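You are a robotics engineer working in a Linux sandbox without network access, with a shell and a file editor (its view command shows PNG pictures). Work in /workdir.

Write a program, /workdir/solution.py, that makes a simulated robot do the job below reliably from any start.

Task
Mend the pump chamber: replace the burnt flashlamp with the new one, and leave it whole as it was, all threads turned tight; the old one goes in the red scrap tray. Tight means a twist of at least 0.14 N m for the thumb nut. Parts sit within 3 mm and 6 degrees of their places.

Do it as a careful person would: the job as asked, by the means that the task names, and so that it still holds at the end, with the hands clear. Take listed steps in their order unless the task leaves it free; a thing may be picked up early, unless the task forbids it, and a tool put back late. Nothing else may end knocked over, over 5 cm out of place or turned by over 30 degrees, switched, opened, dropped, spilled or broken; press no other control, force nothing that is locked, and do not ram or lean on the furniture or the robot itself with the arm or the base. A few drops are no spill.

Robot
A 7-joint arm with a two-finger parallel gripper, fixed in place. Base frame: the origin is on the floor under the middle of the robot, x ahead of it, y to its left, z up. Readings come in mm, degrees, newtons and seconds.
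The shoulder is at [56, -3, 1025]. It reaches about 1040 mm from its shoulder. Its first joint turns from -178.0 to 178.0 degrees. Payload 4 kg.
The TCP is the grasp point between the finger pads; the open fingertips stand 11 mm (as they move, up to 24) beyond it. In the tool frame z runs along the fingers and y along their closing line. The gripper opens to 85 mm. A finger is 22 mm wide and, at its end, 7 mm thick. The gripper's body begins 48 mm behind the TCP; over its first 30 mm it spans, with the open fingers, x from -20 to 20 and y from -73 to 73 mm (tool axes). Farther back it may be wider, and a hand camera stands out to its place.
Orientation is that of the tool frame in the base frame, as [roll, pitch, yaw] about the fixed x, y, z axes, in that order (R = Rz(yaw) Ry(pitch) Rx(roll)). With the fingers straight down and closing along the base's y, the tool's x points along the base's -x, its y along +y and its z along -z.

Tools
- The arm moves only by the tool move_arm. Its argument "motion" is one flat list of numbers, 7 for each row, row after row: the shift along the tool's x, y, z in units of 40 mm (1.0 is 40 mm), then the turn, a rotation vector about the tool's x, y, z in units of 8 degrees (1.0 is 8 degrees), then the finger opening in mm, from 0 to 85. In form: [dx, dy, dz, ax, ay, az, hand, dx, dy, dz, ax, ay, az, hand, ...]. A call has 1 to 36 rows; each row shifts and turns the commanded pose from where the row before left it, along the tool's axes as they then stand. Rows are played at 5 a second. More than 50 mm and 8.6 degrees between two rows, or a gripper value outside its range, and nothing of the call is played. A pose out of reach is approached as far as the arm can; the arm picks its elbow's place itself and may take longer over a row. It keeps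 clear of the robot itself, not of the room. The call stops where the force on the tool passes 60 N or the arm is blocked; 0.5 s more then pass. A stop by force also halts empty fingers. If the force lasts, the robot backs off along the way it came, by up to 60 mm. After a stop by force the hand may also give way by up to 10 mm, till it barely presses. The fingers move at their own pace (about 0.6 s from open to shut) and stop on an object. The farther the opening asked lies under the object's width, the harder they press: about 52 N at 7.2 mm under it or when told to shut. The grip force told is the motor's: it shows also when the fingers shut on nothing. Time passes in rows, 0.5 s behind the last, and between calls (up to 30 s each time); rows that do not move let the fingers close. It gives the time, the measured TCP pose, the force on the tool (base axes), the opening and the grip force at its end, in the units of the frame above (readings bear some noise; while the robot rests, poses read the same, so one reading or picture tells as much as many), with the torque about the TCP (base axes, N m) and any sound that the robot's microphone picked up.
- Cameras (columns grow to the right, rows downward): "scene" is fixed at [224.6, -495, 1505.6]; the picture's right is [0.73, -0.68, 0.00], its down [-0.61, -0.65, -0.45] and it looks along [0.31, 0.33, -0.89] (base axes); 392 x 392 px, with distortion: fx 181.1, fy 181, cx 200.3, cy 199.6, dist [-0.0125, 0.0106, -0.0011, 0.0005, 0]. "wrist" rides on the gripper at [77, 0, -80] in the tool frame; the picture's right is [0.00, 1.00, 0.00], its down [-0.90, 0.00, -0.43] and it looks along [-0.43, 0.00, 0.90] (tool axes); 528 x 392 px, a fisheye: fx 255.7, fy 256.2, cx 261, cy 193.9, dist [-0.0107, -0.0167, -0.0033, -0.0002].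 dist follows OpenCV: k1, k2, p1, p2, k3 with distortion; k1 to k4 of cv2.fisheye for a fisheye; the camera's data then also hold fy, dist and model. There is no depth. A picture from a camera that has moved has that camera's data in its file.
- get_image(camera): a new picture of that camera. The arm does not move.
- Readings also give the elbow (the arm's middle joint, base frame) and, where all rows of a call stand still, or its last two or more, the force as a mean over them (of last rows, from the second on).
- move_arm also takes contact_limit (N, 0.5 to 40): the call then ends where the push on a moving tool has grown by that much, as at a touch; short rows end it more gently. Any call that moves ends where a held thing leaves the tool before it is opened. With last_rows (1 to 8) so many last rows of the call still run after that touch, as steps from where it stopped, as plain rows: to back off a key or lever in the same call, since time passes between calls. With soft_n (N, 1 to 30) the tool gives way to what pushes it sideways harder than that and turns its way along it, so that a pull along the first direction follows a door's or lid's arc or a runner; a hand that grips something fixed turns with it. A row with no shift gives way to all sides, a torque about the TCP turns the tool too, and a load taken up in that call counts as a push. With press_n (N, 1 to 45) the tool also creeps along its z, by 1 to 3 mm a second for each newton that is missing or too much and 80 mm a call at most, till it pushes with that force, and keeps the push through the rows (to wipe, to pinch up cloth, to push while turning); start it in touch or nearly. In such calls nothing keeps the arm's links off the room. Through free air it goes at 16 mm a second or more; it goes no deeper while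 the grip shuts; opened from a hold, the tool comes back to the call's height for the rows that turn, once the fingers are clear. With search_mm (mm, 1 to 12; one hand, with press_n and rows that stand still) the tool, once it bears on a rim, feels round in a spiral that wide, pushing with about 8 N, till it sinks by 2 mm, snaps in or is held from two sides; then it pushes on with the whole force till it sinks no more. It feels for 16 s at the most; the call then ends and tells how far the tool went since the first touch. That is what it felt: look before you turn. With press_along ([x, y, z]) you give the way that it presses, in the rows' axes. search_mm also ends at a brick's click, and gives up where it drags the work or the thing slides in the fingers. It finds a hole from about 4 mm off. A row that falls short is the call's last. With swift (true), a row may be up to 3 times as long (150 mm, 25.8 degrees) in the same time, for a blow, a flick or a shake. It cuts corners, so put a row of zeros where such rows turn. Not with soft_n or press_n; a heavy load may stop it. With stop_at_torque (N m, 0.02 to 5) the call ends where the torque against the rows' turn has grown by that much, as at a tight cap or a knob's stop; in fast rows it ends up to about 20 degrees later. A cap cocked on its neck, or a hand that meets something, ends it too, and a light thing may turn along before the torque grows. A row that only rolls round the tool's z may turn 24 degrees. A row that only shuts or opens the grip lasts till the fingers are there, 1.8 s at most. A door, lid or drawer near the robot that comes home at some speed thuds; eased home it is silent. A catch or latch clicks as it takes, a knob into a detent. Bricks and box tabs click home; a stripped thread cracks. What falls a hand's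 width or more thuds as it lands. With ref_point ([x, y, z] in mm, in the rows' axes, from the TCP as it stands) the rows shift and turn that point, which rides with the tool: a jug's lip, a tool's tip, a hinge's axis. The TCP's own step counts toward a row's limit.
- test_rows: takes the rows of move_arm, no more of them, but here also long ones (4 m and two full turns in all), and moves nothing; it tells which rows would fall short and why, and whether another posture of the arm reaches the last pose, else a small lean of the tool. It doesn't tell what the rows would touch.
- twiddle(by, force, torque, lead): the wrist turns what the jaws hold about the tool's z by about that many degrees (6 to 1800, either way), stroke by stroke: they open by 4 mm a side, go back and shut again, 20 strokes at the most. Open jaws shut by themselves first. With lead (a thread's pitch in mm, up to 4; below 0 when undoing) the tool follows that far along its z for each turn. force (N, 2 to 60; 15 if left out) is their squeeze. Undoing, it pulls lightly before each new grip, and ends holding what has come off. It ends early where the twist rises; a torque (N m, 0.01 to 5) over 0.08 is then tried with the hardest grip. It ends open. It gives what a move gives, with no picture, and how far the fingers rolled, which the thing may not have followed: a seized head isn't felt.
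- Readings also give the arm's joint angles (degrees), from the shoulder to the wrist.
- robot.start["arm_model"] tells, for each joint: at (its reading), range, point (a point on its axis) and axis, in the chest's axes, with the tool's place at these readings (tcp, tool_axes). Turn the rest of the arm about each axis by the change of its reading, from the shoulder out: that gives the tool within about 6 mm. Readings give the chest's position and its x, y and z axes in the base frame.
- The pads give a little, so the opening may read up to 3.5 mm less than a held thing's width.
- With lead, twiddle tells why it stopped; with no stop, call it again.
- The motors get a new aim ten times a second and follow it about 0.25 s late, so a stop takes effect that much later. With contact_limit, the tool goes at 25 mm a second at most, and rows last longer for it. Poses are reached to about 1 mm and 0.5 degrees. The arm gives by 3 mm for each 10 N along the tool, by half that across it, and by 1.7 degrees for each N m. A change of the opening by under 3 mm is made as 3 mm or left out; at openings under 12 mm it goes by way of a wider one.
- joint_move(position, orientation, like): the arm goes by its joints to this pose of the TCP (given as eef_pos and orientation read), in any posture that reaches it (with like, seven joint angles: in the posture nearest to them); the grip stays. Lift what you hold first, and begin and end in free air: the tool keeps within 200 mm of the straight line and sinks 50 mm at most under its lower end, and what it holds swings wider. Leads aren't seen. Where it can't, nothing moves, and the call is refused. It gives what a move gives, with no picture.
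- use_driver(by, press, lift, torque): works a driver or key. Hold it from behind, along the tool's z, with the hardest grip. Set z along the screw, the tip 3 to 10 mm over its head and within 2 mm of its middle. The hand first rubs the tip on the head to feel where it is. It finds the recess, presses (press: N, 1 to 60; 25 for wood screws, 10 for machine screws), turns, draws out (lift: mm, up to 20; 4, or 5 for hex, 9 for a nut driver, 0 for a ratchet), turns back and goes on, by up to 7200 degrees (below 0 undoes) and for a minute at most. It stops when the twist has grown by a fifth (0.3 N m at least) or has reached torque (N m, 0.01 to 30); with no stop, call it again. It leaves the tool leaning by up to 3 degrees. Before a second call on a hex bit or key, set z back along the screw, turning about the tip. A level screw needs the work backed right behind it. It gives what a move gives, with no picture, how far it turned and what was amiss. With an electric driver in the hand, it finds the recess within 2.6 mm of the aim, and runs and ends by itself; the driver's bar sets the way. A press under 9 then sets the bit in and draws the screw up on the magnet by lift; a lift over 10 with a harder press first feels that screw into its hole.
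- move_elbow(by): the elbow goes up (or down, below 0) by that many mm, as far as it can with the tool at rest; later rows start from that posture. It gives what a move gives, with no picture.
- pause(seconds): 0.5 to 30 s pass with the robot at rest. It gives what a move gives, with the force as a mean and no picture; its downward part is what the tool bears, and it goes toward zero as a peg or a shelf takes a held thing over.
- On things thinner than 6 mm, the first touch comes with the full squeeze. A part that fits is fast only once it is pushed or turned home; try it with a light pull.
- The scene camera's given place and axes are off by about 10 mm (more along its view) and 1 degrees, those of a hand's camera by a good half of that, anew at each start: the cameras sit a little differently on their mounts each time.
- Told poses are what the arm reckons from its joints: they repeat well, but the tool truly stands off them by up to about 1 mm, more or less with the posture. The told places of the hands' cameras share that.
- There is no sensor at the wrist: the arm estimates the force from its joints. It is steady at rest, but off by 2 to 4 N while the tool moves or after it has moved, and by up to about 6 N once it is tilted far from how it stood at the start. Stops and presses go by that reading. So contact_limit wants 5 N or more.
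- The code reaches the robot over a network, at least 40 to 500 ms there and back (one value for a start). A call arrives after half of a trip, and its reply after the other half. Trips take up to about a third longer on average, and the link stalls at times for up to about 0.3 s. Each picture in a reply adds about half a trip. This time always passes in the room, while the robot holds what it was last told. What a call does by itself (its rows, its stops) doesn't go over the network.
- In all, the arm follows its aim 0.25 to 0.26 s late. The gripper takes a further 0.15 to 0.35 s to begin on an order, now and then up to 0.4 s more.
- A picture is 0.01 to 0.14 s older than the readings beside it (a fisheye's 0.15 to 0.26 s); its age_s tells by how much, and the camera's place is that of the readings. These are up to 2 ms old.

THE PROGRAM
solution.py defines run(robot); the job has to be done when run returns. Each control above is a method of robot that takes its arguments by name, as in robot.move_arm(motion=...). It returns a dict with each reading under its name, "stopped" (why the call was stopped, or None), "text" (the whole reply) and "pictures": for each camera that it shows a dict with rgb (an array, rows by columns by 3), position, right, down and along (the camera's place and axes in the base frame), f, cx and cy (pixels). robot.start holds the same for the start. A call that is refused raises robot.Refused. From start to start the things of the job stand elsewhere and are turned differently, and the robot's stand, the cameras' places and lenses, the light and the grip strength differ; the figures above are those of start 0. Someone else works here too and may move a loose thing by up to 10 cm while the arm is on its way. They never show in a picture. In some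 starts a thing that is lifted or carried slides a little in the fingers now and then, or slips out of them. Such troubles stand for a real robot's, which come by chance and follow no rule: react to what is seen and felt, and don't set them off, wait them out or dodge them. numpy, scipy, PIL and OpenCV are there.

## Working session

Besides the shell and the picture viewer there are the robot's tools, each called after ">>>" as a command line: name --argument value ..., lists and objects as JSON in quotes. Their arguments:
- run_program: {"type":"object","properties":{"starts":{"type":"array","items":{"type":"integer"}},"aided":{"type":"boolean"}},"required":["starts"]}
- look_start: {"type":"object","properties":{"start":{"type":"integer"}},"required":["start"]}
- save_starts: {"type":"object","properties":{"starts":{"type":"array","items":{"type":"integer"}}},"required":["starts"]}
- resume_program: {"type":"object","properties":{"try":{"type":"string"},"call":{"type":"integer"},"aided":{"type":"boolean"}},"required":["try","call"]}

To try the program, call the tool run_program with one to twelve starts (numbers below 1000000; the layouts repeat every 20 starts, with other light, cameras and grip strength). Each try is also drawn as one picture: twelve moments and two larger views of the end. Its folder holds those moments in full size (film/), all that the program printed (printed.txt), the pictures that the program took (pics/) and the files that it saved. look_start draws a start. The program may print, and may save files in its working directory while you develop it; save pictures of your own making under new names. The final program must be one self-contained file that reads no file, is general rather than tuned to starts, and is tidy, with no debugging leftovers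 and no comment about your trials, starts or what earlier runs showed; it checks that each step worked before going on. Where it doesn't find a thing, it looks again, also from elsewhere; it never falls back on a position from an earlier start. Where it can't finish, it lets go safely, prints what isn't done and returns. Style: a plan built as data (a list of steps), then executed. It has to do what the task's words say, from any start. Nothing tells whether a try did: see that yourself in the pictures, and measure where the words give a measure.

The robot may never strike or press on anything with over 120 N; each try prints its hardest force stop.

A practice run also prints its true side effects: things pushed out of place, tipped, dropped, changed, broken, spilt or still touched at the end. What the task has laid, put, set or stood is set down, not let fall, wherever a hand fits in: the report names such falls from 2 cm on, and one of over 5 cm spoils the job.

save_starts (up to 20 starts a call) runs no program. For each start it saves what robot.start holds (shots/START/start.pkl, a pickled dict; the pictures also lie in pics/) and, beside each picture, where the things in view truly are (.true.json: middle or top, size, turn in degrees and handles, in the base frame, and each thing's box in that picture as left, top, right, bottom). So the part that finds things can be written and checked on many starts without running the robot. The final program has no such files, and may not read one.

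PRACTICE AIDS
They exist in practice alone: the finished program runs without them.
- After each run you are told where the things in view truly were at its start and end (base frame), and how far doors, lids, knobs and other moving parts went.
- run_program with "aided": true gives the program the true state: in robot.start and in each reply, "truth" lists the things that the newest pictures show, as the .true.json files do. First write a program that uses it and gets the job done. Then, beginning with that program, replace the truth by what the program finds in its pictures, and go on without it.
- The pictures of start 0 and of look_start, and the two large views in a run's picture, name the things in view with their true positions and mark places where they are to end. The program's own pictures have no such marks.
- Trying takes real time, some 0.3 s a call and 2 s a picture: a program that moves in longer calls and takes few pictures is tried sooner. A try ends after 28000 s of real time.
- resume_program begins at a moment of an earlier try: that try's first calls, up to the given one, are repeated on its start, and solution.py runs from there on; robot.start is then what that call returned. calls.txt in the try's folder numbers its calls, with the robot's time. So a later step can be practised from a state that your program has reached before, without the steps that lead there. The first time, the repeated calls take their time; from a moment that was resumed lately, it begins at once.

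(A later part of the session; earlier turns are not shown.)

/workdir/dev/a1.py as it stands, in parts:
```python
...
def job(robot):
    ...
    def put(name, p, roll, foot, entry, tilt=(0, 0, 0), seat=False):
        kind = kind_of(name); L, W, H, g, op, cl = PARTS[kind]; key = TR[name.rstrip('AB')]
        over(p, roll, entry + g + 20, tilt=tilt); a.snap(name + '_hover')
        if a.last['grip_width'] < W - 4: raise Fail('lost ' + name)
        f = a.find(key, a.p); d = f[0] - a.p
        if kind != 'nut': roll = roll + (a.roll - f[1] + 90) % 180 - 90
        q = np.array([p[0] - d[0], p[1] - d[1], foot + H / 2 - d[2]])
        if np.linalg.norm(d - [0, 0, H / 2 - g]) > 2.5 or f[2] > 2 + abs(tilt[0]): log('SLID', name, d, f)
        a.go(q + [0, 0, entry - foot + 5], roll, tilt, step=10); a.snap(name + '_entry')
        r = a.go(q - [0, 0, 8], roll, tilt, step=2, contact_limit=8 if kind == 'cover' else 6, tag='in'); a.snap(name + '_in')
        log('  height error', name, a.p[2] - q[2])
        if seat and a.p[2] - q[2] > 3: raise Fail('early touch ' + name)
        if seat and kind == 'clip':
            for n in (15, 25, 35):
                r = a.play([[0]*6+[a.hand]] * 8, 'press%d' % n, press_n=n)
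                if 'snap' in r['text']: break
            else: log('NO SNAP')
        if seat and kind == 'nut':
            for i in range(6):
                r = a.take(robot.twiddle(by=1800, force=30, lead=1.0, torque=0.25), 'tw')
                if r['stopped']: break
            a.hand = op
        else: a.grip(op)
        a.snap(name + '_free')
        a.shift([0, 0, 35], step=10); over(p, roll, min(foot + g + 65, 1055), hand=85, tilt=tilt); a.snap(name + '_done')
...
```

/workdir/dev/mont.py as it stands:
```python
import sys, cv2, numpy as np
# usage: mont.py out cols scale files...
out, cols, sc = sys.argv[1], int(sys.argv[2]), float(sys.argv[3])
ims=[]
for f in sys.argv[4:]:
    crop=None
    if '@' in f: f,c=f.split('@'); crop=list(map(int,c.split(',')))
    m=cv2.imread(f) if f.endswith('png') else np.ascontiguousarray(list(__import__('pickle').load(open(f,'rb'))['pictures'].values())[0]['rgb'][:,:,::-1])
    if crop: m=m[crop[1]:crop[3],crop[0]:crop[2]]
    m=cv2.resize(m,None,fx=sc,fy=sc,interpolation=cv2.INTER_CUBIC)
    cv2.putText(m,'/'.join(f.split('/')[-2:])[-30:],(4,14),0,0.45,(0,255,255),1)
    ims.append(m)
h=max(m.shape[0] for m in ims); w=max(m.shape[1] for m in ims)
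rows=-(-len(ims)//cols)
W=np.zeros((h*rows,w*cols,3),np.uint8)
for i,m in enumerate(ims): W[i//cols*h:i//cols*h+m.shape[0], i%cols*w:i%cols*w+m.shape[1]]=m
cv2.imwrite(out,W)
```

>>> run_program --starts '[40,41,42,43,44,45,46,47,48,49,50,51]' --aided true

```text
start 40: the program ran to its end; ended at 670 s after 228 calls; force stops 0; side effects: pc cover is still touched; picture: runs/011_start40/film.png
truly, at the start (base frame, mm): new flashlamp middle [416.0, -298.0, 926.0], turned -89.0 degrees; chamber cover middle [560.0, -10.0, 950.0], turned -90.0 degrees; thumb nut middle [560.0, 89.0, 984.0], turned -90.0 degrees; red scrap tray top [541.0, -300.0, 904.0], turned -69.0 degrees; laser safety glasses middle [722.0, -30.0, 925.0], turned -80.0 degrees
truly, at the end (base frame, mm): new flashlamp middle [561.0, -10.0, 950.0], turned -90.0 degrees; reflector hood middle [482.0, -10.0, 921.0], turned -90.0 degrees; chamber cover middle [418.0, -10.0, 935.0], turned -90.0 degrees; contact clip middle [471.0, -74.0, 915.0], turned -90.0 degrees; contact clip middle [472.0, 58.0, 915.0], turned -90.0 degrees; burnt flashlamp middle [542.0, -300.0, 910.0], turned -69.0 degrees; red scrap tray top [541.0, -300.0, 904.0], turned -69.0 degrees; laser safety glasses middle [722.0, -30.0, 925.0], turned -80.0 degrees; long steel post middle [670.0, -190.0, 952.0], turned -90.0 degrees; lamp rest middle [416.0, -298.0, 914.0], turned -89.0 degrees; scrap tray middle [541.0, -300.0, 911.0], turned -69.0 degrees; short steel post middle [740.0, -230.0, 940.0], turned -90.0 degrees; laser switch middle [914.0, 70.0, 960.0], turned to 0.0 degrees (shut 0.0, open 90.0); laser power knob middle [914.0, -10.0, 955.0], turned to 135.0 degrees (shut 0.0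, open 270.0)
truly, parts that move: laser power knob turns from 0 (shut) to 270 (open) degrees: 135 at the start, 135 to 135 on the way, 135 at the end; laser switch turns from 0 (shut) to 90 (open) degrees: 0 at the start, 0 to 0 on the way, 0 at the end; filter wheel turns from 0 (shut) to 270 (open) degrees: 0 at the start, 0 to 0 on the way, 0 at the end; post holder thumbscrew turns from 0 (shut) to 360 (open) degrees: 0 at the start, 0 to 0 on the way, 0 at the end
FAIL touch at pick clipB

start 41: the program ran to its end; ended at 640 s after 240 calls; force stops 0; side effects: pc clip is still touched; picture: runs/011_start41/film.png
truly, at the start (base frame, mm): new flashlamp middle [469.0, -379.0, 926.0], turned -104.0 degrees; chamber cover middle [610.0, -60.0, 950.0], turned -90.0 degrees; thumb nut middle [610.0, 39.0, 984.0], turned -90.0 degrees; thumb nut middle [610.0, -159.0, 984.0], turned -90.0 degrees; red scrap tray top [608.0, -372.0, 904.0], turned -76.0 degrees; lamp rest middle [469.0, -379.0, 914.0], turned -104.0 degrees; laser safety glasses middle [772.0, -80.0, 925.0], turned -80.0 degrees; long steel post middle [720.0, -240.0, 952.0], turned -90.0 degrees
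truly, at the end (base frame, mm): new flashlamp middle [610.0, -59.0, 950.0], turned -90.0 degrees; reflector hood middle [525.0, -61.0, 921.0], turned -91.0 degrees; chamber cover middle [457.0, -59.0, 925.0], turned -90.0 degrees; contact clip middle [512.0, -190.0, 915.0], turned -90.0 degrees; thumb nut middle [558.0, -230.0, 910.0], turned 83.0 degrees; contact clip middle [611.0, -125.0, 965.0], turned -90.0 degrees; thumb nut middle [610.0, -230.0, 910.0], turned 77.0 degrees; burnt flashlamp middle [608.0, -373.0, 910.0], turned -76.0 degrees; red scrap tray top [608.0, -372.0, 904.0], turned -76.0 degrees; laser safety glasses middle [772.0, -80.0, 925.0], turned -80.0 degrees; long steel post middle [720.0, -240.0, 952.0], turned -90.0 degrees; short steel post middle [790.0, -280.0, 940.0], turned -90.0 degrees; scrap tray middle [608.0, -372.0, 911.0], turned -76.0 degrees; lamp rest middle [470.0, -379.0, 914.0], turned -104.0 degrees; grey glass filter middle [800.0, -371.0, 931.0], turned -90.0 degrees; filter rack middle [800.0, -400.0, 913.0], turned -90.0 degrees
truly, parts that move: laser power knob turns from 0 (shut) to 270 (open) degrees: 135 at the start, 135 to 135 on the way, 135 at the end; laser switch turns from 0 (shut) to 90 (open) degrees: 0 at the start, 0 to 0 on the way, 0 at the end; filter wheel turns from 0 (shut) to 270 (open) degrees: 0 at the start, 0 to 0 on the way, 0 at the end; post holder thumbscrew turns from 0 (shut) to 360 (open) degrees: 0 at the start, 0 to 0 on the way, 0 at the end
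FAIL early touch clipB

start 42: the program ran to its end; ended at 698 s after 226 calls; force stops 0; side effects: none; picture: runs/011_start42/film.png
truly, at the start (base frame, mm): new flashlamp middle [603.0, -370.0, 926.0], turned -115.0 degrees; chamber cover middle [610.0, -110.0, 950.0], turned -90.0 degrees; thumb nut middle [610.0, -11.0, 984.0], turned -90.0 degrees; red scrap tray top [502.0, -106.0, 905.0], turned 73.0 degrees; scrap tray middle [502.0, -106.0, 912.0], turned 73.0 degrees
truly, at the end (base frame, mm): new flashlamp middle [610.0, -111.0, 950.0], turned -90.0 degrees; reflector hood middle [527.0, -326.0, 920.0], turned -90.0 degrees; chamber cover middle [454.0, -328.0, 925.0], turned -90.0 degrees; contact clip middle [522.0, -229.0, 915.0], turned -90.0 degrees; thumb nut middle [516.0, -256.0, 911.0], turned 85.0 degrees; contact clip middle [682.0, -361.0, 909.0], turned -19.0 degrees; thumb nut middle [568.0, -280.0, 910.0], turned 102.0 degrees; burnt flashlamp middle [502.0, -105.0, 911.0], turned -107.0 degrees; red scrap tray top [502.0, -106.0, 905.0], turned 73.0 degrees; long steel post middle [720.0, -290.0, 952.0], turned -90.0 degrees; lamp rest middle [603.0, -370.0, 914.0], turned -115.0 degrees; short steel post middle [790.0, -330.0, 940.0], turned -90.0 degrees; grey glass filter middle [800.0, -421.0, 931.0], turned -90.0 degrees; laser safety glasses middle [772.0, -130.0, 925.0], turned -80.0 degrees; red glass filter middle [800.0, -456.0, 931.0], turned -90.0 degrees; filter rack middle [800.0, -450.0, 913.0], turned -90.0 degrees
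truly, parts that move: laser power knob turns from 0 (shut) to 270 (open) degrees: 135 at the start, 135 to 135 on the way, 135 at the end; laser switch turns from 0 (shut) to 90 (open) degrees: 0 at the start, 0 to 0 on the way, 0 at the end; filter wheel turns from 0 (shut) to 270 (open) degrees: 0 at the start, 0 to 0 on the way, 0 at the end; post holder thumbscrew turns from 0 (shut) to 360 (open) degrees: 0 at the start, 0 to 0 on the way, 0 at the end
FAIL tilted clipB

start 43: the program ran to its end; ended at 875 s after 297 calls; force stops 0; side effects: pc reflector is still touched; picture: runs/011_start43/film.png
truly, at the start (base frame, mm): new flashlamp middle [341.0, -405.0, 926.0], turned -87.0 degrees; chamber cover middle [510.0, -110.0, 950.0], turned -90.0 degrees; thumb nut middle [510.0, -11.0, 984.0], turned -90.0 degrees; thumb nut middle [510.0, -209.0, 984.0], turned -90.0 degrees; red scrap tray top [501.0, -427.0, 904.0], turned -114.0 degrees; lamp rest middle [341.0, -405.0, 914.0], turned -87.0 degrees; scrap tray middle [501.0, -427.0, 911.0], turned -114.0 degrees
truly, at the end (base frame, mm): new flashlamp middle [510.0, -110.0, 950.0], turned -90.0 degrees; reflector hood middle [511.0, -110.0, 951.0], turned -90.0 degrees; chamber cover middle [354.0, -111.0, 925.0], turned -90.0 degrees; contact clip middle [510.0, -45.0, 954.0], turned -90.0 degrees; thumb nut middle [458.0, -280.0, 910.0], turned 87.0 degrees; contact clip middle [510.0, -175.0, 954.0], turned -90.0 degrees; thumb nut middle [510.0, -279.0, 910.0], turned 87.0 degrees; burnt flashlamp middle [502.0, -428.0, 910.0], turned -114.0 degrees; red scrap tray top [501.0, -427.0, 904.0], turned -114.0 degrees; laser safety glasses middle [672.0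, -130.0, 925.0], turned -80.0 degrees; long steel post middle [620.0, -290.0, 952.0], turned -90.0 degrees; short steel post middle [690.0, -330.0, 940.0], turned -90.0 degrees; scrap tray middle [501.0, -427.0, 911.0], turned -114.0 degrees; lamp rest middle [342.0, -405.0, 914.0], turned -87.0 degrees; laser power knob middle [864.0, -110.0, 955.0], turned to 135.0 degrees (shut 0.0, open 270.0); laser switch middle [864.0, -30.0, 960.0], turned to 0.0 degrees (shut 0.0, open 90.0)
truly, parts that move: laser power knob turns from 0 (shut) to 270 (open) degrees: 135 at the start, 135 to 135 on the way, 135 at the end; laser switch turns from 0 (shut) to 90 (open) degrees: 0 at the start, 0 to 0 on the way, 0 at the end; post holder thumbscrew turns from 0 (shut) to 360 (open) degrees: 0 at the start, 0 to 0 on the way, 0 at the end
FAIL early touch hood

start 44: the program ran to its end; ended at 637 s after 233 calls; force stops 0; side effects: none; picture: runs/011_start44/film.png
truly, at the start (base frame, mm): new flashlamp middle [473.0, -331.0, 926.0], turned -100.0 degrees; chamber cover middle [610.0, -10.0, 950.0], turned -90.0 degrees; thumb nut middle [610.0, 89.0, 984.0], turned -90.0 degrees; thumb nut middle [610.0, -109.0, 984.0], turned -90.0 degrees; red scrap tray top [632.0, -306.0, 904.0], turned -96.0 degrees
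truly, at the end (base frame, mm): new flashlamp middle [611.0, -10.0, 950.0], turned -90.0 degrees; reflector hood middle [525.0, -10.0, 921.0], turned -90.0 degrees; chamber cover middle [454.0, -10.0, 925.0], turned -90.0 degrees; contact clip middle [513.0, -140.0, 915.0], turned -90.0 degrees; thumb nut middle [625.0, -180.0, 910.0], turned 90.0 degrees; contact clip middle [466.0, -187.0, 914.0], turned -91.0 degrees; thumb nut middle [574.0, -180.0, 910.0], turned 90.0 degrees; burnt flashlamp middle [632.0, -306.0, 910.0], turned -96.0 degrees; red scrap tray top [632.0, -306.0, 904.0], turned -96.0 degrees; lamp rest middle [473.0, -331.0, 914.0], turned -100.0 degrees; scrap tray middle [632.0, -306.0, 911.0], turned -96.0 degrees; long steel post middle [720.0, -190.0, 952.0], turned -90.0 degrees; laser safety glasses middle [772.0, -30.0, 925.0], turned -80.0 degrees; short steel post middle [790.0, -230.0, 940.0], turned -90.0 degrees; grey glass filter middle [800.0, -321.0, 931.0], turned -90.0 degrees; filter rack middle [800.0, -350.0, 913.0], turned -90.0 degrees
truly, parts that move: laser power knob turns from 0 (shut) to 270 (open) degrees: 135 at the start, 135 to 135 on the way, 135 at the end; laser switch turns from 0 (shut) to 90 (open) degrees: 0 at the start, 0 to 0 on the way, 0 at the end; filter wheel turns from 0 (shut) to 270 (open) degrees: 0 at the start, 0 to 0 on the way, 0 at the end
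FAIL lost clipB

start 45: the program ran to its end; ended at 526 s after 129 calls; force stops 0; side effects: none; picture: runs/011_start45/film.png
truly, at the start (base frame, mm): new flashlamp middle [549.0, -338.0, 926.0], turned -92.0 degrees; chamber cover middle [660.0, -60.0, 950.0], turned -90.0 degrees; thumb nut middle [660.0, 39.0, 984.0], turned -90.0 degrees; thumb nut middle [660.0, -159.0, 984.0], turned -90.0 degrees; red scrap tray top [682.0, -372.0, 904.0], turned -76.0 degrees
truly, at the end (base frame, mm): new flashlamp middle [549.0, -338.0, 926.0], turned -92.0 degrees; reflector hood middle [575.0, -60.0, 921.0], turned -90.0 degrees; chamber cover middle [504.0, -60.0, 925.0], turned -89.0 degrees; contact clip middle [660.0, 5.0, 955.0], turned -90.0 degrees; thumb nut middle [608.0, -230.0, 910.0], turned 91.0 degrees; contact clip middle [660.0, -125.0, 954.0], turned -90.0 degrees; thumb nut middle [660.0, -230.0, 910.0], turned 89.0 degrees; burnt flashlamp middle [660.0, -60.0, 950.0], turned -90.0 degrees; red scrap tray top [682.0, -372.0, 904.0], turned -76.0 degrees; laser safety glasses middle [822.0, -80.0, 925.0], turned -80.0 degrees; long steel post middle [770.0, -240.0, 952.0], turned -90.0 degrees; short steel post middle [840.0, -280.0, 940.0], turned -90.0 degrees; laser switch middle [1014.0, 20.0, 960.0], turned to 0.0 degrees (shut 0.0, open 90.0); laser power knob middle [1014.0, -60.0, 955.0], turned to 135.0 degrees (shut 0.0, open 270.0); lamp rest middle [549.0, -338.0, 914.0], turned -92.0 degrees; scrap tray middle [682.0, -372.0, 911.0], turned -76.0 degrees
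truly, parts that move: laser power knob turns from 0 (shut) to 270 (open) degrees: 135 at the start, 135 to 135 on the way, 135 at the end; laser switch turns from 0 (shut) to 90 (open) degrees: 0 at the start, 0 to 0 on the way, 0 at the end; post holder thumbscrew turns from 0 (shut) to 360 (open) degrees: 0 at the start, 0 to 0 on the way, 0 at the end
FAIL lost clipA

start 46: the program ran to its end; ended at 746 s after 255 calls; force stops 0; side effects: pc cover is still touched; picture: runs/011_start46/film.png
truly, at the start (base frame, mm): new flashlamp middle [497.0, -334.0, 926.0], turned -88.0 degrees; chamber cover middle [660.0, -60.0, 950.0], turned -90.0 degrees; thumb nut middle [660.0, 39.0, 984.0], turned -90.0 degrees; thumb nut middle [660.0, -159.0, 984.0], turned -90.0 degrees; red scrap tray top [655.0, -351.0, 904.0], turned -96.0 degrees; lamp rest middle [497.0, -334.0, 914.0], turned -88.0 degrees
truly, at the end (base frame, mm): new flashlamp middle [660.0, -60.0, 950.0], turned -90.0 degrees; reflector hood middle [582.0, -60.0, 921.0], turned -90.0 degrees; chamber cover middle [517.0, -60.0, 935.0], turned -90.0 degrees; contact clip middle [571.0, -124.0, 915.0], turned -90.0 degrees; thumb nut middle [582.0, -206.0, 911.0], turned 90.0 degrees; contact clip middle [660.0, -125.0, 954.0], turned -90.0 degrees; thumb nut middle [672.0, -228.0, 910.0], turned 78.0 degrees; burnt flashlamp middle [656.0, -351.0, 910.0], turned -95.0 degrees; red scrap tray top [653.0, -351.0, 904.0], turned -96.0 degrees; laser safety glasses middle [822.0, -80.0, 925.0], turned -80.0 degrees; long steel post middle [770.0, -240.0, 952.0], turned -90.0 degrees; lamp rest middle [497.0, -334.0, 914.0], turned -88.0 degrees; scrap tray middle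 [653.0, -351.0, 911.0], turned -96.0 degrees; short steel post middle [840.0, -280.0, 940.0], turned -90.0 degrees; grey glass filter middle [850.0, -371.0, 931.0], turned -90.0 degrees; filter rack middle [850.0, -400.0, 913.0], turned -90.0 degrees
truly, parts that move: laser power knob turns from 0 (shut) to 270 (open) degrees: 135 at the start, 135 to 135 on the way, 135 at the end; laser switch turns from 0 (shut) to 90 (open) degrees: 0 at the start, 0 to 0 on the way, 0 at the end; filter wheel turns from 0 (shut) to 270 (open) degrees: 0 at the start, 0 to 0 on the way, 0 at the end; post holder thumbscrew turns from 0 (shut) to 360 (open) degrees: 0 at the start, 0 to 0 on the way, 0 at the end
FAIL touch at pick clipA

start 47: the program ran to its end; ended at 651 s after 240 calls; force stops 0; side effects: pc clip is still touched; picture: runs/011_start47/film.png
truly, at the start (base frame, mm): new flashlamp middle [473.0, -345.0, 926.0], turned -82.0 degrees; chamber cover middle [610.0, -60.0, 950.0], turned -90.0 degrees; thumb nut middle [610.0, 39.0, 984.0], turned -90.0 degrees; thumb nut middle [610.0, -159.0, 984.0], turned -90.0 degrees; red scrap tray top [646.0, -373.0, 904.0], turned -95.0 degrees; lamp rest middle [473.0, -345.0, 914.0], turned -82.0 degrees; laser safety glasses middle [772.0, -80.0, 925.0], turned -80.0 degrees
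truly, at the end (base frame, mm): new flashlamp middle [610.0, -60.0, 950.0], turned -90.0 degrees; reflector hood middle [525.0, -60.0, 921.0], turned -90.0 degrees; chamber cover middle [453.0, -60.0, 925.0], turned -90.0 degrees; contact clip middle [513.0, -190.0, 915.0], turned -90.0 degrees; thumb nut middle [559.0, -230.0, 910.0], turned 89.0 degrees; contact clip middle [610.0, -124.0, 965.0], turned -90.0 degrees; thumb nut middle [609.0, -230.0, 910.0], turned 88.0 degrees; burnt flashlamp middle [640.0, -373.0, 910.0], turned -95.0 degrees; red scrap tray top [637.0, -372.0, 904.0], turned -95.0 degrees; laser safety glasses middle [772.0, -80.0, 925.0], turned -80.0 degrees; long steel post middle [720.0, -240.0, 952.0], turned -90.0 degrees; short steel post middle [790.0, -280.0, 940.0], turned -90.0 degrees; scrap tray middle [637.0, -372.0, 911.0], turned -95.0 degrees; lamp rest middle [473.0, -345.0, 914.0], turned -82.0 degrees; grey glass filter middle [800.0, -371.0, 931.0], turned -90.0 degrees; filter rack middle [800.0, -400.0, 913.0], turned -90.0 degrees
truly, parts that move: laser power knob turns from 0 (shut) to 270 (open) degrees: 135 at the start, 135 to 135 on the way, 135 at the end; laser switch turns from 0 (shut) to 90 (open) degrees: 0 at the start, 0 to 0 on the way, 0 at the end; filter wheel turns from 0 (shut) to 270 (open) degrees: 0 at the start, 0 to 0 on the way, 0 at the end; post holder thumbscrew turns from 0 (shut) to 360 (open) degrees: 0 at the start, 0 to 0 on the way, 0 at the end; polariser lever turns from 0 (shut) to 90 (open) degrees: 0 at the start, 0 to 0 on the way, 0 at the end
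FAIL early touch clipB

start 48: the program ran to its end; ended at 637 s after 217 calls; force stops 0; side effects: pc lamp is still touched; picture: runs/011_start48/film.png
truly, at the start (base frame, mm): new flashlamp middle [403.0, -289.0, 926.0], turned -95.0 degrees; chamber cover middle [510.0, -10.0, 950.0], turned -90.0 degrees; thumb nut middle [510.0, 89.0, 984.0], turned -90.0 degrees; thumb nut middle [510.0, -109.0, 984.0], turned -90.0 degrees; red scrap tray top [531.0, -298.0, 904.0], turned -96.0 degrees; laser safety glasses middle [672.0, -30.0, 925.0], turned -80.0 degrees
truly, at the end (base frame, mm): new flashlamp middle [511.0, -9.0, 954.0], turned -90.0 degrees; reflector hood middle [426.0, -10.0, 921.0], turned -90.0 degrees; chamber cover middle [354.0, -10.0, 925.0], turned -90.0 degrees; contact clip middle [413.0, -140.0, 915.0], turned -90.0 degrees; thumb nut middle [528.0, -176.0, 910.0], turned 89.0 degrees; contact clip middle [422.0, -75.0, 915.0], turned -90.0 degrees; thumb nut middle [456.0, -180.0, 910.0], turned 89.0 degrees; burnt flashlamp middle [531.0, -298.0, 910.0], turned -95.0 degrees; red scrap tray top [531.0, -298.0, 904.0], turned -96.0 degrees; laser safety glasses middle [672.0, -30.0, 925.0], turned -80.0 degrees; long steel post middle [620.0, -190.0, 952.0], turned -90.0 degrees; short steel post middle [690.0, -230.0, 940.0], turned -90.0 degrees; scrap tray middle [531.0, -298.0, 911.0], turned -96.0 degrees; lamp rest middle [403.0, -288.0, 914.0], turned -95.0 degrees; laser power knob middle [864.0, -10.0, 955.0], turned to 135.0 degrees (shut 0.0, open 270.0); grey glass filter middle [700.0, -321.0, 931.0], turned -90.0 degrees
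truly, parts that move: laser power knob turns from 0 (shut) to 270 (open) degrees: 135 at the start, 135 to 135 on the way, 135 at the end; laser switch turns from 0 (shut) to 90 (open) degrees: 0 at the start, 0 to 0 on the way, 0 at the end; filter wheel turns from 0 (shut) to 270 (open) degrees: 0 at the start, 0 to 0 on the way, 0 at the end; post holder thumbscrew turns from 0 (shut) to 360 (open) degrees: 0 at the start, 0 to 0 on the way, 0 at the end
FAIL early touch new

start 49: the program ran to its end; ended at 967 s after 363 calls; force stops 0; side effects: none; picture: runs/011_start49/film.png
truly, at the start (base frame, mm): new flashlamp middle [513.0, -391.0, 926.0], turned -102.0 degrees; chamber cover middle [660.0, -110.0, 950.0], turned -90.0 degrees; thumb nut middle [660.0, -11.0, 984.0], turned -90.0 degrees; red scrap tray top [687.0, -373.0, 904.0], turned -99.0 degrees
truly, at the end (base frame, mm): chamber cover middle [660.0, -109.0, 950.0], turned -90.0 degrees; thumb nut middle [555.0, -288.0, 910.0], turned 93.0 degrees; burnt flashlamp middle [679.0, -372.0, 910.0], turned -103.0 degrees; red scrap tray top [680.0, -374.0, 904.0], turned -102.0 degrees; scrap tray middle [680.0, -374.0, 911.0], turned -102.0 degrees; lamp rest middle [513.0, -391.0, 914.0], turned -102.0 degrees; long steel post middle [770.0, -290.0, 952.0], turned -90.0 degrees; laser safety glasses middle [822.0, -130.0, 925.0], turned -80.0 degrees; short steel post middle [840.0, -330.0, 940.0], turned -90.0 degrees; grey glass filter middle [850.0, -421.0, 931.0], turned -90.0 degrees; filter rack middle [850.0, -450.0, 913.0], turned -90.0 degrees; red glass filter middle [850.0, -456.0, 931.0], turned -90.0 degrees; blue glass filter middle [850.0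, -491.0, 931.0], turned -90.0 degrees; beam viewing card middle [770.0, -680.0, 901.0], turned -82.0 degrees; laser power knob middle [1014.0, -110.0, 955.0], turned to 135.0 degrees (shut 0.0, open 270.0)
truly, parts that move: laser power knob turns from 0 (shut) to 270 (open) degrees: 135 at the start, 135 to 135 on the way, 135 at the end; laser switch turns from 0 (shut) to 90 (open) degrees: 0 at the start, 0 to 0 on the way, 0 at the end; filter wheel turns from 0 (shut) to 270 (open) degrees: 0 at the start, 0 to 0 on the way, 0 at the end; post holder thumbscrew turns from 0 (shut) to 360 (open) degrees: 0 at the start, 0 to 0 on the way, 0 at the end
FAIL lost nutB

start 50: the program ran to its end; ended at 648 s after 241 calls; force stops 0; side effects: pc clip is still touched; picture: runs/011_start50/film.png
truly, at the start (base frame, mm): new flashlamp middle [484.0, -289.0, 926.0], turned -65.0 degrees; chamber cover middle [560.0, -10.0, 950.0], turned -90.0 degrees; thumb nut middle [560.0, 89.0, 984.0], turned -90.0 degrees; thumb nut middle [560.0, -109.0, 984.0], turned -90.0 degrees; red scrap tray top [432.0, -18.0, 905.0], turned -91.0 degrees; scrap tray middle [432.0, -18.0, 912.0], turned -91.0 degrees
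truly, at the end (base frame, mm): new flashlamp middle [560.0, -10.0, 950.0], turned -90.0 degrees; reflector hood middle [559.0, -255.0, 920.0], turned -90.0 degrees; chamber cover middle [404.0, -381.0, 924.0], turned -90.0 degrees; contact clip middle [510.0, -184.0, 914.0], turned -90.0 degrees; thumb nut middle [482.0, -156.0, 911.0], turned 80.0 degrees; contact clip middle [561.0, -75.0, 965.0], turned -90.0 degrees; thumb nut middle [560.0, -180.0, 910.0], turned 89.0 degrees; burnt flashlamp middle [433.0, -18.0, 911.0], turned -91.0 degrees; red scrap tray top [432.0, -18.0, 905.0], turned -91.0 degrees; laser safety glasses middle [722.0, -30.0, 925.0], turned -80.0 degrees; scrap tray middle [432.0, -18.0, 912.0], turned -91.0 degrees; long steel post middle [670.0, -190.0, 952.0], turned -90.0 degrees; lamp rest middle [483.0, -290.0, 914.0], turned -65.0 degrees; short steel post middle [740.0, -230.0, 940.0], turned -90.0 degrees; grey glass filter middle [750.0, -321.0, 931.0], turned -90.0 degrees; filter rack middle [750.0, -350.0, 913.0], turned -90.0 degrees
truly, parts that move: laser power knob turns from 0 (shut) to 270 (open) degrees: 135 at the start, 135 to 135 on the way, 135 at the end; laser switch turns from 0 (shut) to 90 (open) degrees: 0 at the start, 0 to 0 on the way, 0 at the end; post holder thumbscrew turns from 0 (shut) to 360 (open) degrees: 0 at the start, 0 to 0 on the way, 0 at the end
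FAIL early touch clipB

start 51: the program ran to its end; ended at 731 s after 227 calls; force stops 0; side effects: pc cover is still touched; picture: runs/011_start51/film.png
truly, at the start (base frame, mm): new flashlamp middle [536.0, -306.0, 926.0], turned -107.0 degrees; chamber cover middle [660.0, -10.0, 950.0], turned -90.0 degrees; thumb nut middle [660.0, -109.0, 984.0], turned -90.0 degrees; red scrap tray top [685.0, -301.0, 904.0], turned -87.0 degrees; lamp rest middle [536.0, -306.0, 914.0], turned -107.0 degrees; scrap tray middle [685.0, -301.0, 911.0], turned -87.0 degrees; long steel post middle [770.0, -190.0, 952.0], turned -90.0 degrees
truly, at the end (base frame, mm): new flashlamp middle [660.0, -10.0, 950.0], turned -90.0 degrees; reflector hood middle [581.0, -10.0, 921.0], turned -89.0 degrees; chamber cover middle [520.0, -10.0, 936.0], turned -90.0 degrees; contact clip middle [563.0, -140.0, 915.0], turned -90.0 degrees; thumb nut middle [608.0, -180.0, 910.0], turned 89.0 degrees; contact clip middle [571.0, -73.0, 915.0], turned -90.0 degrees; thumb nut middle [660.0, -178.0, 910.0], turned 88.0 degrees; burnt flashlamp middle [680.0, -303.0, 910.0], turned -91.0 degrees; red scrap tray top [678.0, -303.0, 904.0], turned -90.0 degrees; laser safety glasses middle [822.0, -30.0, 925.0], turned -80.0 degrees; long steel post middle [770.0, -190.0, 952.0], turned -90.0 degrees; lamp rest middle [535.0, -306.0, 914.0], turned -107.0 degrees; scrap tray middle [678.0, -303.0, 911.0], turned -90.0 degrees; short steel post middle [840.0, -230.0, 940.0], turned -90.0 degrees; grey glass filter middle [850.0, -321.0, 931.0], turned -90.0 degrees; filter rack middle [850.0, -350.0, 913.0], turned -90.0 degrees
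truly, parts that move: laser power knob turns from 0 (shut) to 270 (open) degrees: 135 at the start, 135 to 135 on the way, 135 at the end; laser switch turns from 0 (shut) to 90 (open) degrees: 0 at the start, 0 to 0 on the way, 0 at the end; filter wheel turns from 0 (shut) to 270 (open) degrees: 0 at the start, 0 to 0 on the way, 0 at the end; post holder thumbscrew turns from 0 (shut) to 360 (open) degrees: 0 at the start, 0 to 0 on the way, 0 at the end
FAIL touch at pick clipB
```

```bash
cd /workdir; for s in 40 41 42 43 44 45 46 47 48 49 50 51; do echo "#### $s"; grep -h "MOVED\|SLID\|FAIL\|NO SNAP\|height error\|lean\|heard" runs/011_start$s/log.txt | sed -e 's/\[[-0-9., ]*\] \[[-0-9., ]*\] F.*\[.\(.*heard[^]]*\)\]/ \1/' -e 's/  height error/he/' -e 's/\(\.[0-9]\)[0-9]*/\1/g' | cut -c1-110 | tr '\n' ';'; echo; done
```

```text
#### 40
he nutB 0.2;he nutA -0.7;he cover 0.1;he hood 0.1;lift 556.0  heard: pop';he clipA 0.6;lift 583.1  heard: pop';he clipB 0.0;lean (0, 0, 0);he old -0.0;he new 1.0;FAIL touch at pick clipB;
#### 41
SLID nutB [  0.   -1.3 -19.4] (array([ 610., -231.,  929.]), 77.0, 0);he nutB -1.3;SLID nutA [  0.2  -1.7 -19.2] (array([ 558., -232.,  929.]), 83.0, 1);he nutA -1.6;he cover 0.3;he hood 0.7;lift 532.2  heard: pop';he clipA 0.7;lift 555.3  heard: pop';he clipB 1.0;lean (5, 0, 0);he old 0.1;he new -0.6;he clipB 10.6;FAIL early touch clipB;
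#### 42
he nutB -0.5;he nutA 0.9;he cover -0.5;he hood 0.0;lift 567.3  heard: pop';he clipA 0.2;lift 595.8  heard: pop';he clipB 45.7;lean (0, 0, 0);he old 1.0;he new 0.1;FAIL tilted clipB;
#### 43
he nutB -0.5;he nutA -0.3;he cover 0.3;he hood 0.6;lift 609.2  heard: pop';he clipA -0.6;lift 645.1  heard: pop';he clipB -0.1;lean (0, 0, 0);he old -0.6;he new -0.6;he clipB 1.5;press35 788.8  heard: snap';he clipA 1.5;press35 835.0  heard: snap';he hood 5.0;FAIL early touch hood;
#### 44
he nutB -0.7;he nutA -1.5;he cover -0.2;he hood 0.3;lift 535.6  heard: pop';he clipA 0.7;lift 558.5  heard: pop';he clipB -0.8;lean (0, 0, 0);he old 0.0;he new -0.7;FAIL lost clipB;
#### 45
he nutB -1.2;he nutA -1.2;he cover 0.5;SLID hood [ -0.3  -0.9 -27.2] (array([575., -61., 936.]), 90.0, 0);he hood 0.5;lift 526.0  heard: pop';FAIL lost clipA;
#### 46
SLID nutB [  0.4   0.2 -21. ] (array([ 672., -227.,  927.]), 78.0, 0);he nutB -1.2;he nutA 0.1;he cover -0.7;he hood 0.7;lift 574.3  heard: pop';he clipA -0.1;lift 604.9  heard: pop';he clipB -0.5;lean (10, 0, 0);SLID old [  3.7  -0.3 -20.2] (array([ 658., -352.,  935.]), 84.0, 10);he old -0.1;he new -0.2;he clipB 1.6;press35 729.3  heard: snap';FAIL touch at pick clipA;
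#### 47
he nutB -0.8;he nutA -1.1;he cover -0.1;he hood 0.0;lift 538.5  heard: pop';he clipA 0.6;lift 562.7  heard: pop';he clipB -1.2;lean (10, 0, 0);SLID old [  2.6  -0.9 -19. ] (array([ 648., -374.,  937.]), 85.0, 10);he old 1.1;he new -0.6;he clipB 11.1;FAIL early touch clipB;
#### 48
he nutB -1.1;he nutA -0.8;he cover -0.6;he hood 0.1;lift 550.1  heard: pop';he clipA 0.6;lift 573.9  heard: pop';he clipB -0.1;lean (0, 0, 0);he old -0.0;he new 3.7;FAIL early touch new;
#### 49
he nutB -1.1;he nutA 0.2;he cover 0.5;he hood -0.7;lift 532.0  heard: pop';he clipA -0.5;lift 555.3  heard: pop';he clipB 0.1;lean (15, 0, 0);SLID old [  5.   -0.9 -20.2] (array([ 692., -374.,  935.]), 81.0, 15);he old -0.2;he new -0.5;he clipB 1.1;press25 644.8  heard: snap';he clipA 0.8;press35 677.7  heard: snap';he hood 0.3;he cover 0.0;he nutA 0.1;FAIL lost nutB;
#### 50
he nutB -2.0;he nutA -0.1;he cover 2.4;he hood -1.3;lift 539.5  heard: pop';he clipA -1.0;lift 563.4  heard: pop';he clipB 0.3;lean (0, 0, 0);he old 0.7;he new -0.5;he clipB 11.2;FAIL early touch clipB;
#### 51
he nutB -0.4;he nutA -0.6;he cover 0.6;he hood 0.0;lift 590.0  heard: pop';he clipA -0.0;lift 623.6  heard: pop';he clipB 1.0;lean (10, 0, 0);SLID old [  3.5  -0.2 -19.5] (array([ 688., -301.,  937.]), 93.0, 10);he old -0.2;he new -1.0;FAIL touch at pick clipB;
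```

```bash
cd /workdir && show(){ echo "### $1"; tail -n $2 runs/011_start$1/log.txt | sed -e 's/np.float64//g' -e 's/T \[[^]]*\]//' | cut -c1-190; }; show 40 8; show 41 16; show 43 16; show 44 16; show 45 14; show 48 14; show 49 18
```

```text
### 40
go 664.3 [471.1, 58.1, 1048.5] [179.7, 0.1, -90.0] F [2.2, 1.2, -1.0]  w 85.1 0.1  
go 665.6 [471.2, 58.2, 1000.7] [-179.9, 0.0, -90.1] F [0.3, 0.5, -0.3]  w 85.1 0.2  
  pic 091_clipB_look
go 667.6 [473.2, 58.1, 966.6] [179.8, 0.1, -90.1] F [-1.7, 1.9, 4.1]  w 44.9 0.6  
  pic 092_clipB_near
        ('chamber cover', (416.0, -10.0, 934.0), -90.0, 24) rel [-57.2 -68.1 -32.6]
down 669.6 [474.4, 58.3, 958.3] [-180.0, 0.1, -90.0] F [-0.1, -1.2, 3.1]  w 45.5 0.3 stopped in row 3: the force on the tool changed by as much as was asked; the commanded pose now lies on t
FAIL touch at pick clipB
### 41
lift 631.9 [521.5, -124.0, 966.5] [179.8, -0.1, -90.3] F [0.8, -1.3, -0.6]  w 31.9 41.3  
  pic 095_clipB_lift
        ('contact clip', (522.0, -124.0, 945.0), -90.0, 0) rel [  0.5   0.  -21.5]
shift 633.2 [521.3, -124.2, 1048.4] [179.8, -0.2, -90.3] F [1.3, -0.3, -1.5]  w 31.9 42.1  
go 634.6 [609.8, -124.7, 1047.7] [-180.0, 0.2, -89.8] F [1.1, 1.2, -2.2]  w 31.9 41.2  
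go 635.6 [610.1, -124.8, 1014.7] [-180.0, 0.2, -89.8] F [1.4, -2.1, 0.4]  w 31.9 41.8  
  pic 096_clipB_hover
        ('contact clip', (610.0, -125.0, 993.0), -90.0, 0) rel [ -0.1  -0.2 -21.7]
go 636.9 [610.3, -125.1, 1001.5] [-179.7, -0.3, -89.8] F [1.6, -0.6, -1.8]  w 31.9 42.2  
  pic 097_clipB_entry
        ('contact clip', (611.0, -125.0, 980.0), -90.0, 0) rel [  0.7   0.1 -21.5]
in 639.7 [610.5, -125.3, 986.4] [-179.8, -0.3, -89.8] F [0.0, -0.3, 0.5]  w 31.9 41.7 stopped in row 10: the force on the tool changed by as much as was asked; the commanded pose now lies on
  pic 098_clipB_in
        ('contact clip', (611.0, -125.0, 965.0), -90.0, 0) rel [  0.5   0.3 -21.4]
  height error clipB 10.699999999999932
FAIL early touch clipB
### 43
lift 859.2 [425.2, -110.0, 973.9] [-179.9, 0.1, -89.9] F [0.2, -0.5, -3.3]  w 40.0 45.4  
  pic 115_hood_lift
        ('reflector hood', (425.0, -110.0, 951.0), -90.0, 0) rel [ -0.2   0.  -22.9]
shift 861.3 [425.4, -109.3, 1048.7] [-179.9, 0.1, -89.8] F [-0.3, -1.2, -1.8]  w 40.0 45.8  
go 863.0 [510.2, -110.6, 1047.0] [179.8, -0.3, -90.3] F [-1.9, -0.7, -1.7]  w 40.0 45.7  
go 864.6 [509.8, -110.4, 1031.0] [179.9, 0.2, -89.8] F [-0.6, -0.6, -2.0]  w 40.0 45.8  
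  pic 116_hood_hover
        ('reflector hood', (510.0, -110.0, 1008.0), -90.0, 0) rel [  0.2   0.4 -23. ]
go 866.9 [509.7, -110.2, 1016.1] [-179.7, 0.1, -89.8] F [-0.7, -1.2, -0.7]  w 40.0 45.8  
  pic 117_hood_entry
        ('reflector hood', (510.0, -110.0, 993.0), -90.0, 0) rel [  0.3   0.2 -23.1]
in 873.6 [510.4, -110.3, 974.0] [-179.6, 0.0, -89.8] F [-1.0, -1.0, 0.6]  w 40.0 46.3 stopped in row 24: the force on the tool changed by as much as was asked; the commanded pose now lies on
  pic 118_hood_in
        ('reflector hood', (511.0, -110.0, 951.0), -90.0, 0) rel [  0.6   0.3 -23. ]
  height error hood 5.0
FAIL early touch hood
### 44
=== on clipB
shift 626.5 [610.3, -10.9, 1048.4] [180.0, 0.0, -90.0] F [0.5, -0.5, -1.0]  w 84.8 0.0  
go 628.2 [516.5, -171.2, 1048.2] [180.0, 0.1, -90.0] F [0.1, 0.6, 0.3]  w 84.8 0.1  
go 629.4 [517.7, -171.5, 1000.5] [180.0, 0.0, -90.0] F [0.8, -0.9, 0.8]  w 84.8 0.0  
  pic 091_clipB_look
go 631.0 [517.4, -173.5, 963.6] [-179.8, 0.0, -89.9] F [-0.7, 0.5, -0.4]  w 43.9 0.1  
  pic 092_clipB_near
        ('contact clip', (467.0, -187.0, 914.0), -92.0, 0) rel [-50.4 -13.5 -49.6]
down 633.1 [518.0, -172.9, 934.4] [179.7, -0.3, -90.0] F [-0.8, 0.6, -0.8]  w 43.9 0.0  
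  pic 093_clipB_open
        ('contact clip', (466.0, -187.0, 914.0), -91.0, 0) rel [-52.  -14.1 -20.4]
grip 634.4 [518.0, -172.8, 934.6] [179.7, -0.3, -90.0] F [-0.9, 0.5, -0.9]  w 20.0 0.1  
  pic 094_clipB_grip
lift 636.5 [518.6, -173.4, 965.0] [179.8, -0.3, -90.0] F [-0.5, -0.5, 0.0]  w 20.0 0.0  
  pic 095_clipB_lift
FAIL lost clipB
### 45
shift 517.2 [574.5, -60.3, 1048.8] [-179.5, 0.2, -89.8] F [1.4, -0.9, -1.7]  w 85.0 0.0  
go 518.7 [660.4, 5.0, 1046.9] [179.9, -0.1, -90.2] F [1.3, -1.3, -0.5]  w 85.0 0.0  
go 519.7 [660.4, 4.9, 1039.6] [179.8, 0.0, -90.2] F [1.0, -0.6, -1.7]  w 85.0 0.1  
  pic 049_clipA_look
go 521.2 [659.4, 5.1, 1003.3] [179.9, 0.0, -89.9] F [2.4, -0.1, -1.1]  w 44.5 0.0  
  pic 050_clipA_near
down 523.2 [659.8, 4.9, 975.2] [179.9, 0.0, -89.9] F [0.0, 0.0, -1.0]  w 44.5 0.1  
  pic 051_clipA_open
grip 524.4 [660.0, 4.9, 975.4] [179.9, 0.0, -89.9] F [0.0, 0.0, -0.8]  w 32.0 44.5  
  pic 052_clipA_grip
lift 526.0 [660.0, 4.9, 1003.1] [179.9, 0.0, -89.9] F [1.3, -0.9, -1.1]  w 20.3 0.1 stopped in row 6: the held thing left the tool; the commanded pose is now the measured one ['heard: pop']
  pic 053_clipA_lift
        ('contact clip', (660.0, 5.0, 955.0), -90.0, 0) rel [  0.    0.1 -48.1]
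FAIL lost clipA
### 48
        ('lamp rest', (403.0, -288.0, 914.0), -95.0, 0) rel [  0.2   1.3 -62.6]
shift 628.6 [402.7, -289.2, 1047.6] [-179.9, -0.1, -94.7] F [0.3, -1.4, 2.1]  w 9.6 17.5  
go 631.0 [511.9, -9.9, 1048.2] [-180.0, -0.1, -90.1] F [0.6, -1.4, 1.1]  w 9.6 18.2  
go 632.2 [509.4, -10.7, 1007.6] [-180.0, 0.0, -90.1] F [1.0, -1.2, 1.7]  w 9.6 17.7  
  pic 086_new_hover
        ('new flashlamp', (509.0, -10.0, 987.0), -90.0, 0) rel [ -0.4   0.7 -20.6]
go 633.6 [510.7, -10.5, 993.4] [179.9, -0.1, -90.1] F [0.5, -1.3, 2.3]  w 9.6 17.2  
  pic 087_new_entry
        ('new flashlamp', (510.0, -9.0, 973.0), -90.0, 0) rel [ -0.7   1.5 -20.4]
in 637.0 [510.8, -10.6, 974.4] [180.0, 0.3, -90.2] F [1.0, 0.4, 4.3]  w 9.6 17.7 stopped in row 13: the force on the tool changed by as much as was asked; the commanded pose now lies on the 
  pic 088_new_in
        ('new flashlamp', (511.0, -9.0, 954.0), -90.0, 3) rel [  0.2   1.6 -20.4]
  height error new 3.7999999999999545
FAIL early touch new
### 49
        ('thumb nut', (660.0, -11.0, 984.0), 88.0, 0) rel [  0.1   1.  -18.2]
shift 953.2 [659.4, -11.9, 1037.2] [-179.9, -0.1, 12.5] F [0.9, -2.6, -0.4]  w 36.0 0.0  
go 956.6 [660.2, -10.9, 1055.5] [-179.8, 0.1, -89.6] F [1.3, -1.5, -0.3]  w 85.3 0.1  
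  pic 140_nutA_done
=== on nutB
go 959.1 [611.9, -279.8, 1048.2] [179.8, 0.0, -90.1] F [1.1, -0.5, 0.0]  w 85.3 0.0  
go 960.2 [611.9, -279.9, 993.0] [179.8, 0.0, -90.0] F [0.0, 0.1, 0.1]  w 85.3 0.0  
  pic 141_nutB_look
go 961.8 [612.1, -279.8, 955.9] [-179.7, 0.0, -90.1] F [0.8, -0.7, -0.6]  w 36.0 0.1  
  pic 142_nutB_near
        ('thumb nut', (555.0, -288.0, 910.0), 93.0, 0) rel [-57.1  -8.2 -45.9]
down 963.9 [611.7, -280.4, 926.4] [179.8, -0.3, -90.1] F [1.8, -1.2, -1.0]  w 36.0 0.1  
  pic 143_nutB_open
grip 965.2 [611.7, -280.2, 926.2] [179.8, -0.3, -90.1] F [1.9, -1.2, -0.7]  w 9.9 0.1  
  pic 144_nutB_grip
lift 967.2 [611.5, -280.2, 956.3] [179.9, -0.3, -90.1] F [1.4, -1.3, -0.5]  w 9.9 0.1  
  pic 145_nutB_lift
FAIL lost nutB
```

```bash
cd /workdir && for s in 40 46 51; do echo "## $s"; grep -B1 "chamber cover'" runs/011_start$s/log.txt | grep -v "^--" | tail -8 | cut -c1-150; done; echo; grep -A22 "=== old" runs/011_start47/log.txt | tail -1; sed -n '/^lean/,/=== new/p' runs/011_start47/log.txt | sed -e 's/T \[[^]]*\]//' | cut -c1-150; python dev/mont.py m.png 4 0.9 runs/011_start40/09[0-2]*.pkl runs/011_start40/06[3-6]*.pkl runs/011_start44/09[12]*.pkl runs/011_start49/14[12]*.pkl runs/011_start41/098*.pkl
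```

```text
## 40
        ('reflector hood', (560.0, -10.0, 946.0), -90.0, 0) rel [156.7  -0.4 -15.9]
        ('chamber cover', (403.0, -10.0, 944.0), -90.0, 0) rel [ -0.3  -0.4 -17.9]
  pic 035_cover_entry
        ('chamber cover', (404.0, -10.0, 931.0), -90.0, 0) rel [ -0.2  -0.1 -17.7]
  pic 036_cover_in
        ('chamber cover', (404.0, -10.0, 925.0), -90.0, 0) rel [ -0.5  -0.4 -18. ]
  pic 092_clipB_near
        ('chamber cover', (416.0, -10.0, 934.0), -90.0, 24) rel [-57.2 -68.1 -32.6]
## 46
        ('reflector hood', (660.0, -60.0, 946.0), -90.0, 0) rel [157.3   0.9 -17. ]
        ('chamber cover', (502.0, -60.0, 944.0), -90.0, 0) rel [ -0.7   0.9 -19. ]
  pic 035_cover_entry
        ('chamber cover', (504.0, -60.0, 931.0), -90.0, 1) rel [ -0.6   0.6 -17.9]
  pic 036_cover_in
        ('chamber cover', (505.0, -60.0, 925.0), -90.0, 0) rel [  0.    0.5 -18.2]
  pic 102_clipA_near
        ('chamber cover', (516.0, -60.0, 934.0), -90.0, 22) rel [-55.4  63.9 -32.8]
## 51
  pic 035_cover_entry
        ('chamber cover', (503.0, -10.0, 930.0), -90.0, 0) rel [  0.   -0.7 -18.4]
  pic 036_cover_in
        ('chamber cover', (504.0, -11.0, 925.0), -90.0, 0) rel [  0.   -0.9 -18.7]
  pic 037_cover_free
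        ('chamber cover', (504.0, -10.0, 925.0), -90.0, 0) rel [  0.3  -0.2 -18.7]
  pic 092_clipB_near
        ('chamber cover', (514.0, -10.0, 934.0), -90.0, 21) rel [-57.8  63.  -33. ]

go 596.8 [645.4, -373.1, 956.0] [-170.0, 0.0, -95.0] F [-1.0, -2.4, -2.5] T [0.35, -0.03, 0.19] w 9.7 26.2  
lean (10, 0, 0)
shift 591.6 [610.7, -59.9, 1019.4] [179.8, -0.1, -90.3] F [-1.0, -1.8, -2.4]  w 9.7 26.1  
go 594.2 [646.2, -372.8, 1020.4] [-170.0, 0.0, -95.0] F [-2.0, -2.3, -2.2]  w 9.7 26.0  
go 595.2 [646.4, -372.9, 999.1] [-170.1, 0.0, -95.0] F [-1.5, -2.4, -1.5]  w 9.7 26.1  
  pic 075_tray
        ('burnt flashlamp', (649.0, -374.0, 980.0), -95.0, 10) rel [  2.6  -1.1 -19.1]
        ('post holder thumbscrew', (845.0, -540.0, 950.0), None, None) rel [ 198.6 -167.1  -49.1]
go 596.8 [645.4, -373.1, 956.0] [-170.0, 0.0, -95.0] F [-1.0, -2.4, -2.5]  w 9.7 26.2  
  pic 076_old_hover
        ('burnt flashlamp', (648.0, -374.0, 937.0), -95.0, 10) rel [  2.6  -0.9 -19. ]
        ('polariser lever', (1020.0, -462.0, 1009.0), None, None) rel [374.6 -88.9  53. ]
SLID old [  2.6  -0.9 -19. ] (array([ 648., -374.,  937.]), 85.0, 10)
go 598.2 [643.5, -372.0, 940.1] [-170.1, 0.0, -95.0] F [-1.0, -1.9, -2.4]  w 9.7 25.8  
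  pic 077_old_entry
        ('burnt flashlamp', (647.0, -373.0, 921.0), -95.0, 10) rel [  3.5  -1.  -19.1]
in 600.7 [643.4, -372.4, 930.1] [-170.1, 0.0, -95.0] F [-2.2, -1.1, 0.0]  w 9.7 26.3 stopped in row 8: the force on the tool changed by as much as was
  pic 078_old_in
        ('burnt flashlamp', (646.0, -373.0, 911.0), -95.0, 10) rel [  2.6  -0.6 -19.1]
  height error old 1.1000000000000227
grip 602.2 [643.6, -372.2, 931.1] [-170.1, 0.0, -95.0] F [-1.3, -1.5, -0.1]  w 27.6 0.1  
  pic 079_old_free
        ('burnt flashlamp', (640.0, -373.0, 910.0), -95.0, 17) rel [ -3.6  -0.8 -21.1]
        ('red scrap tray', (637.0, -372.0, 904.0), -95.0, None) rel [ -6.6   0.2 -27.1]
        ('scrap tray', (637.0, -372.0, 911.0), -95.0, 0) rel [ -6.6   0.2 -20.1]
shift 604.0 [643.3, -372.2, 964.5] [-170.1, 0.0, -95.0] F [-0.5, -1.1, -2.6]  w 27.6 0.1  
go 605.5 [645.9, -372.3, 995.6] [-169.8, -0.2, -95.1] F [-1.7, -1.8, -1.0]  w 85.1 0.1  
  pic 080_old_done
=== new
```

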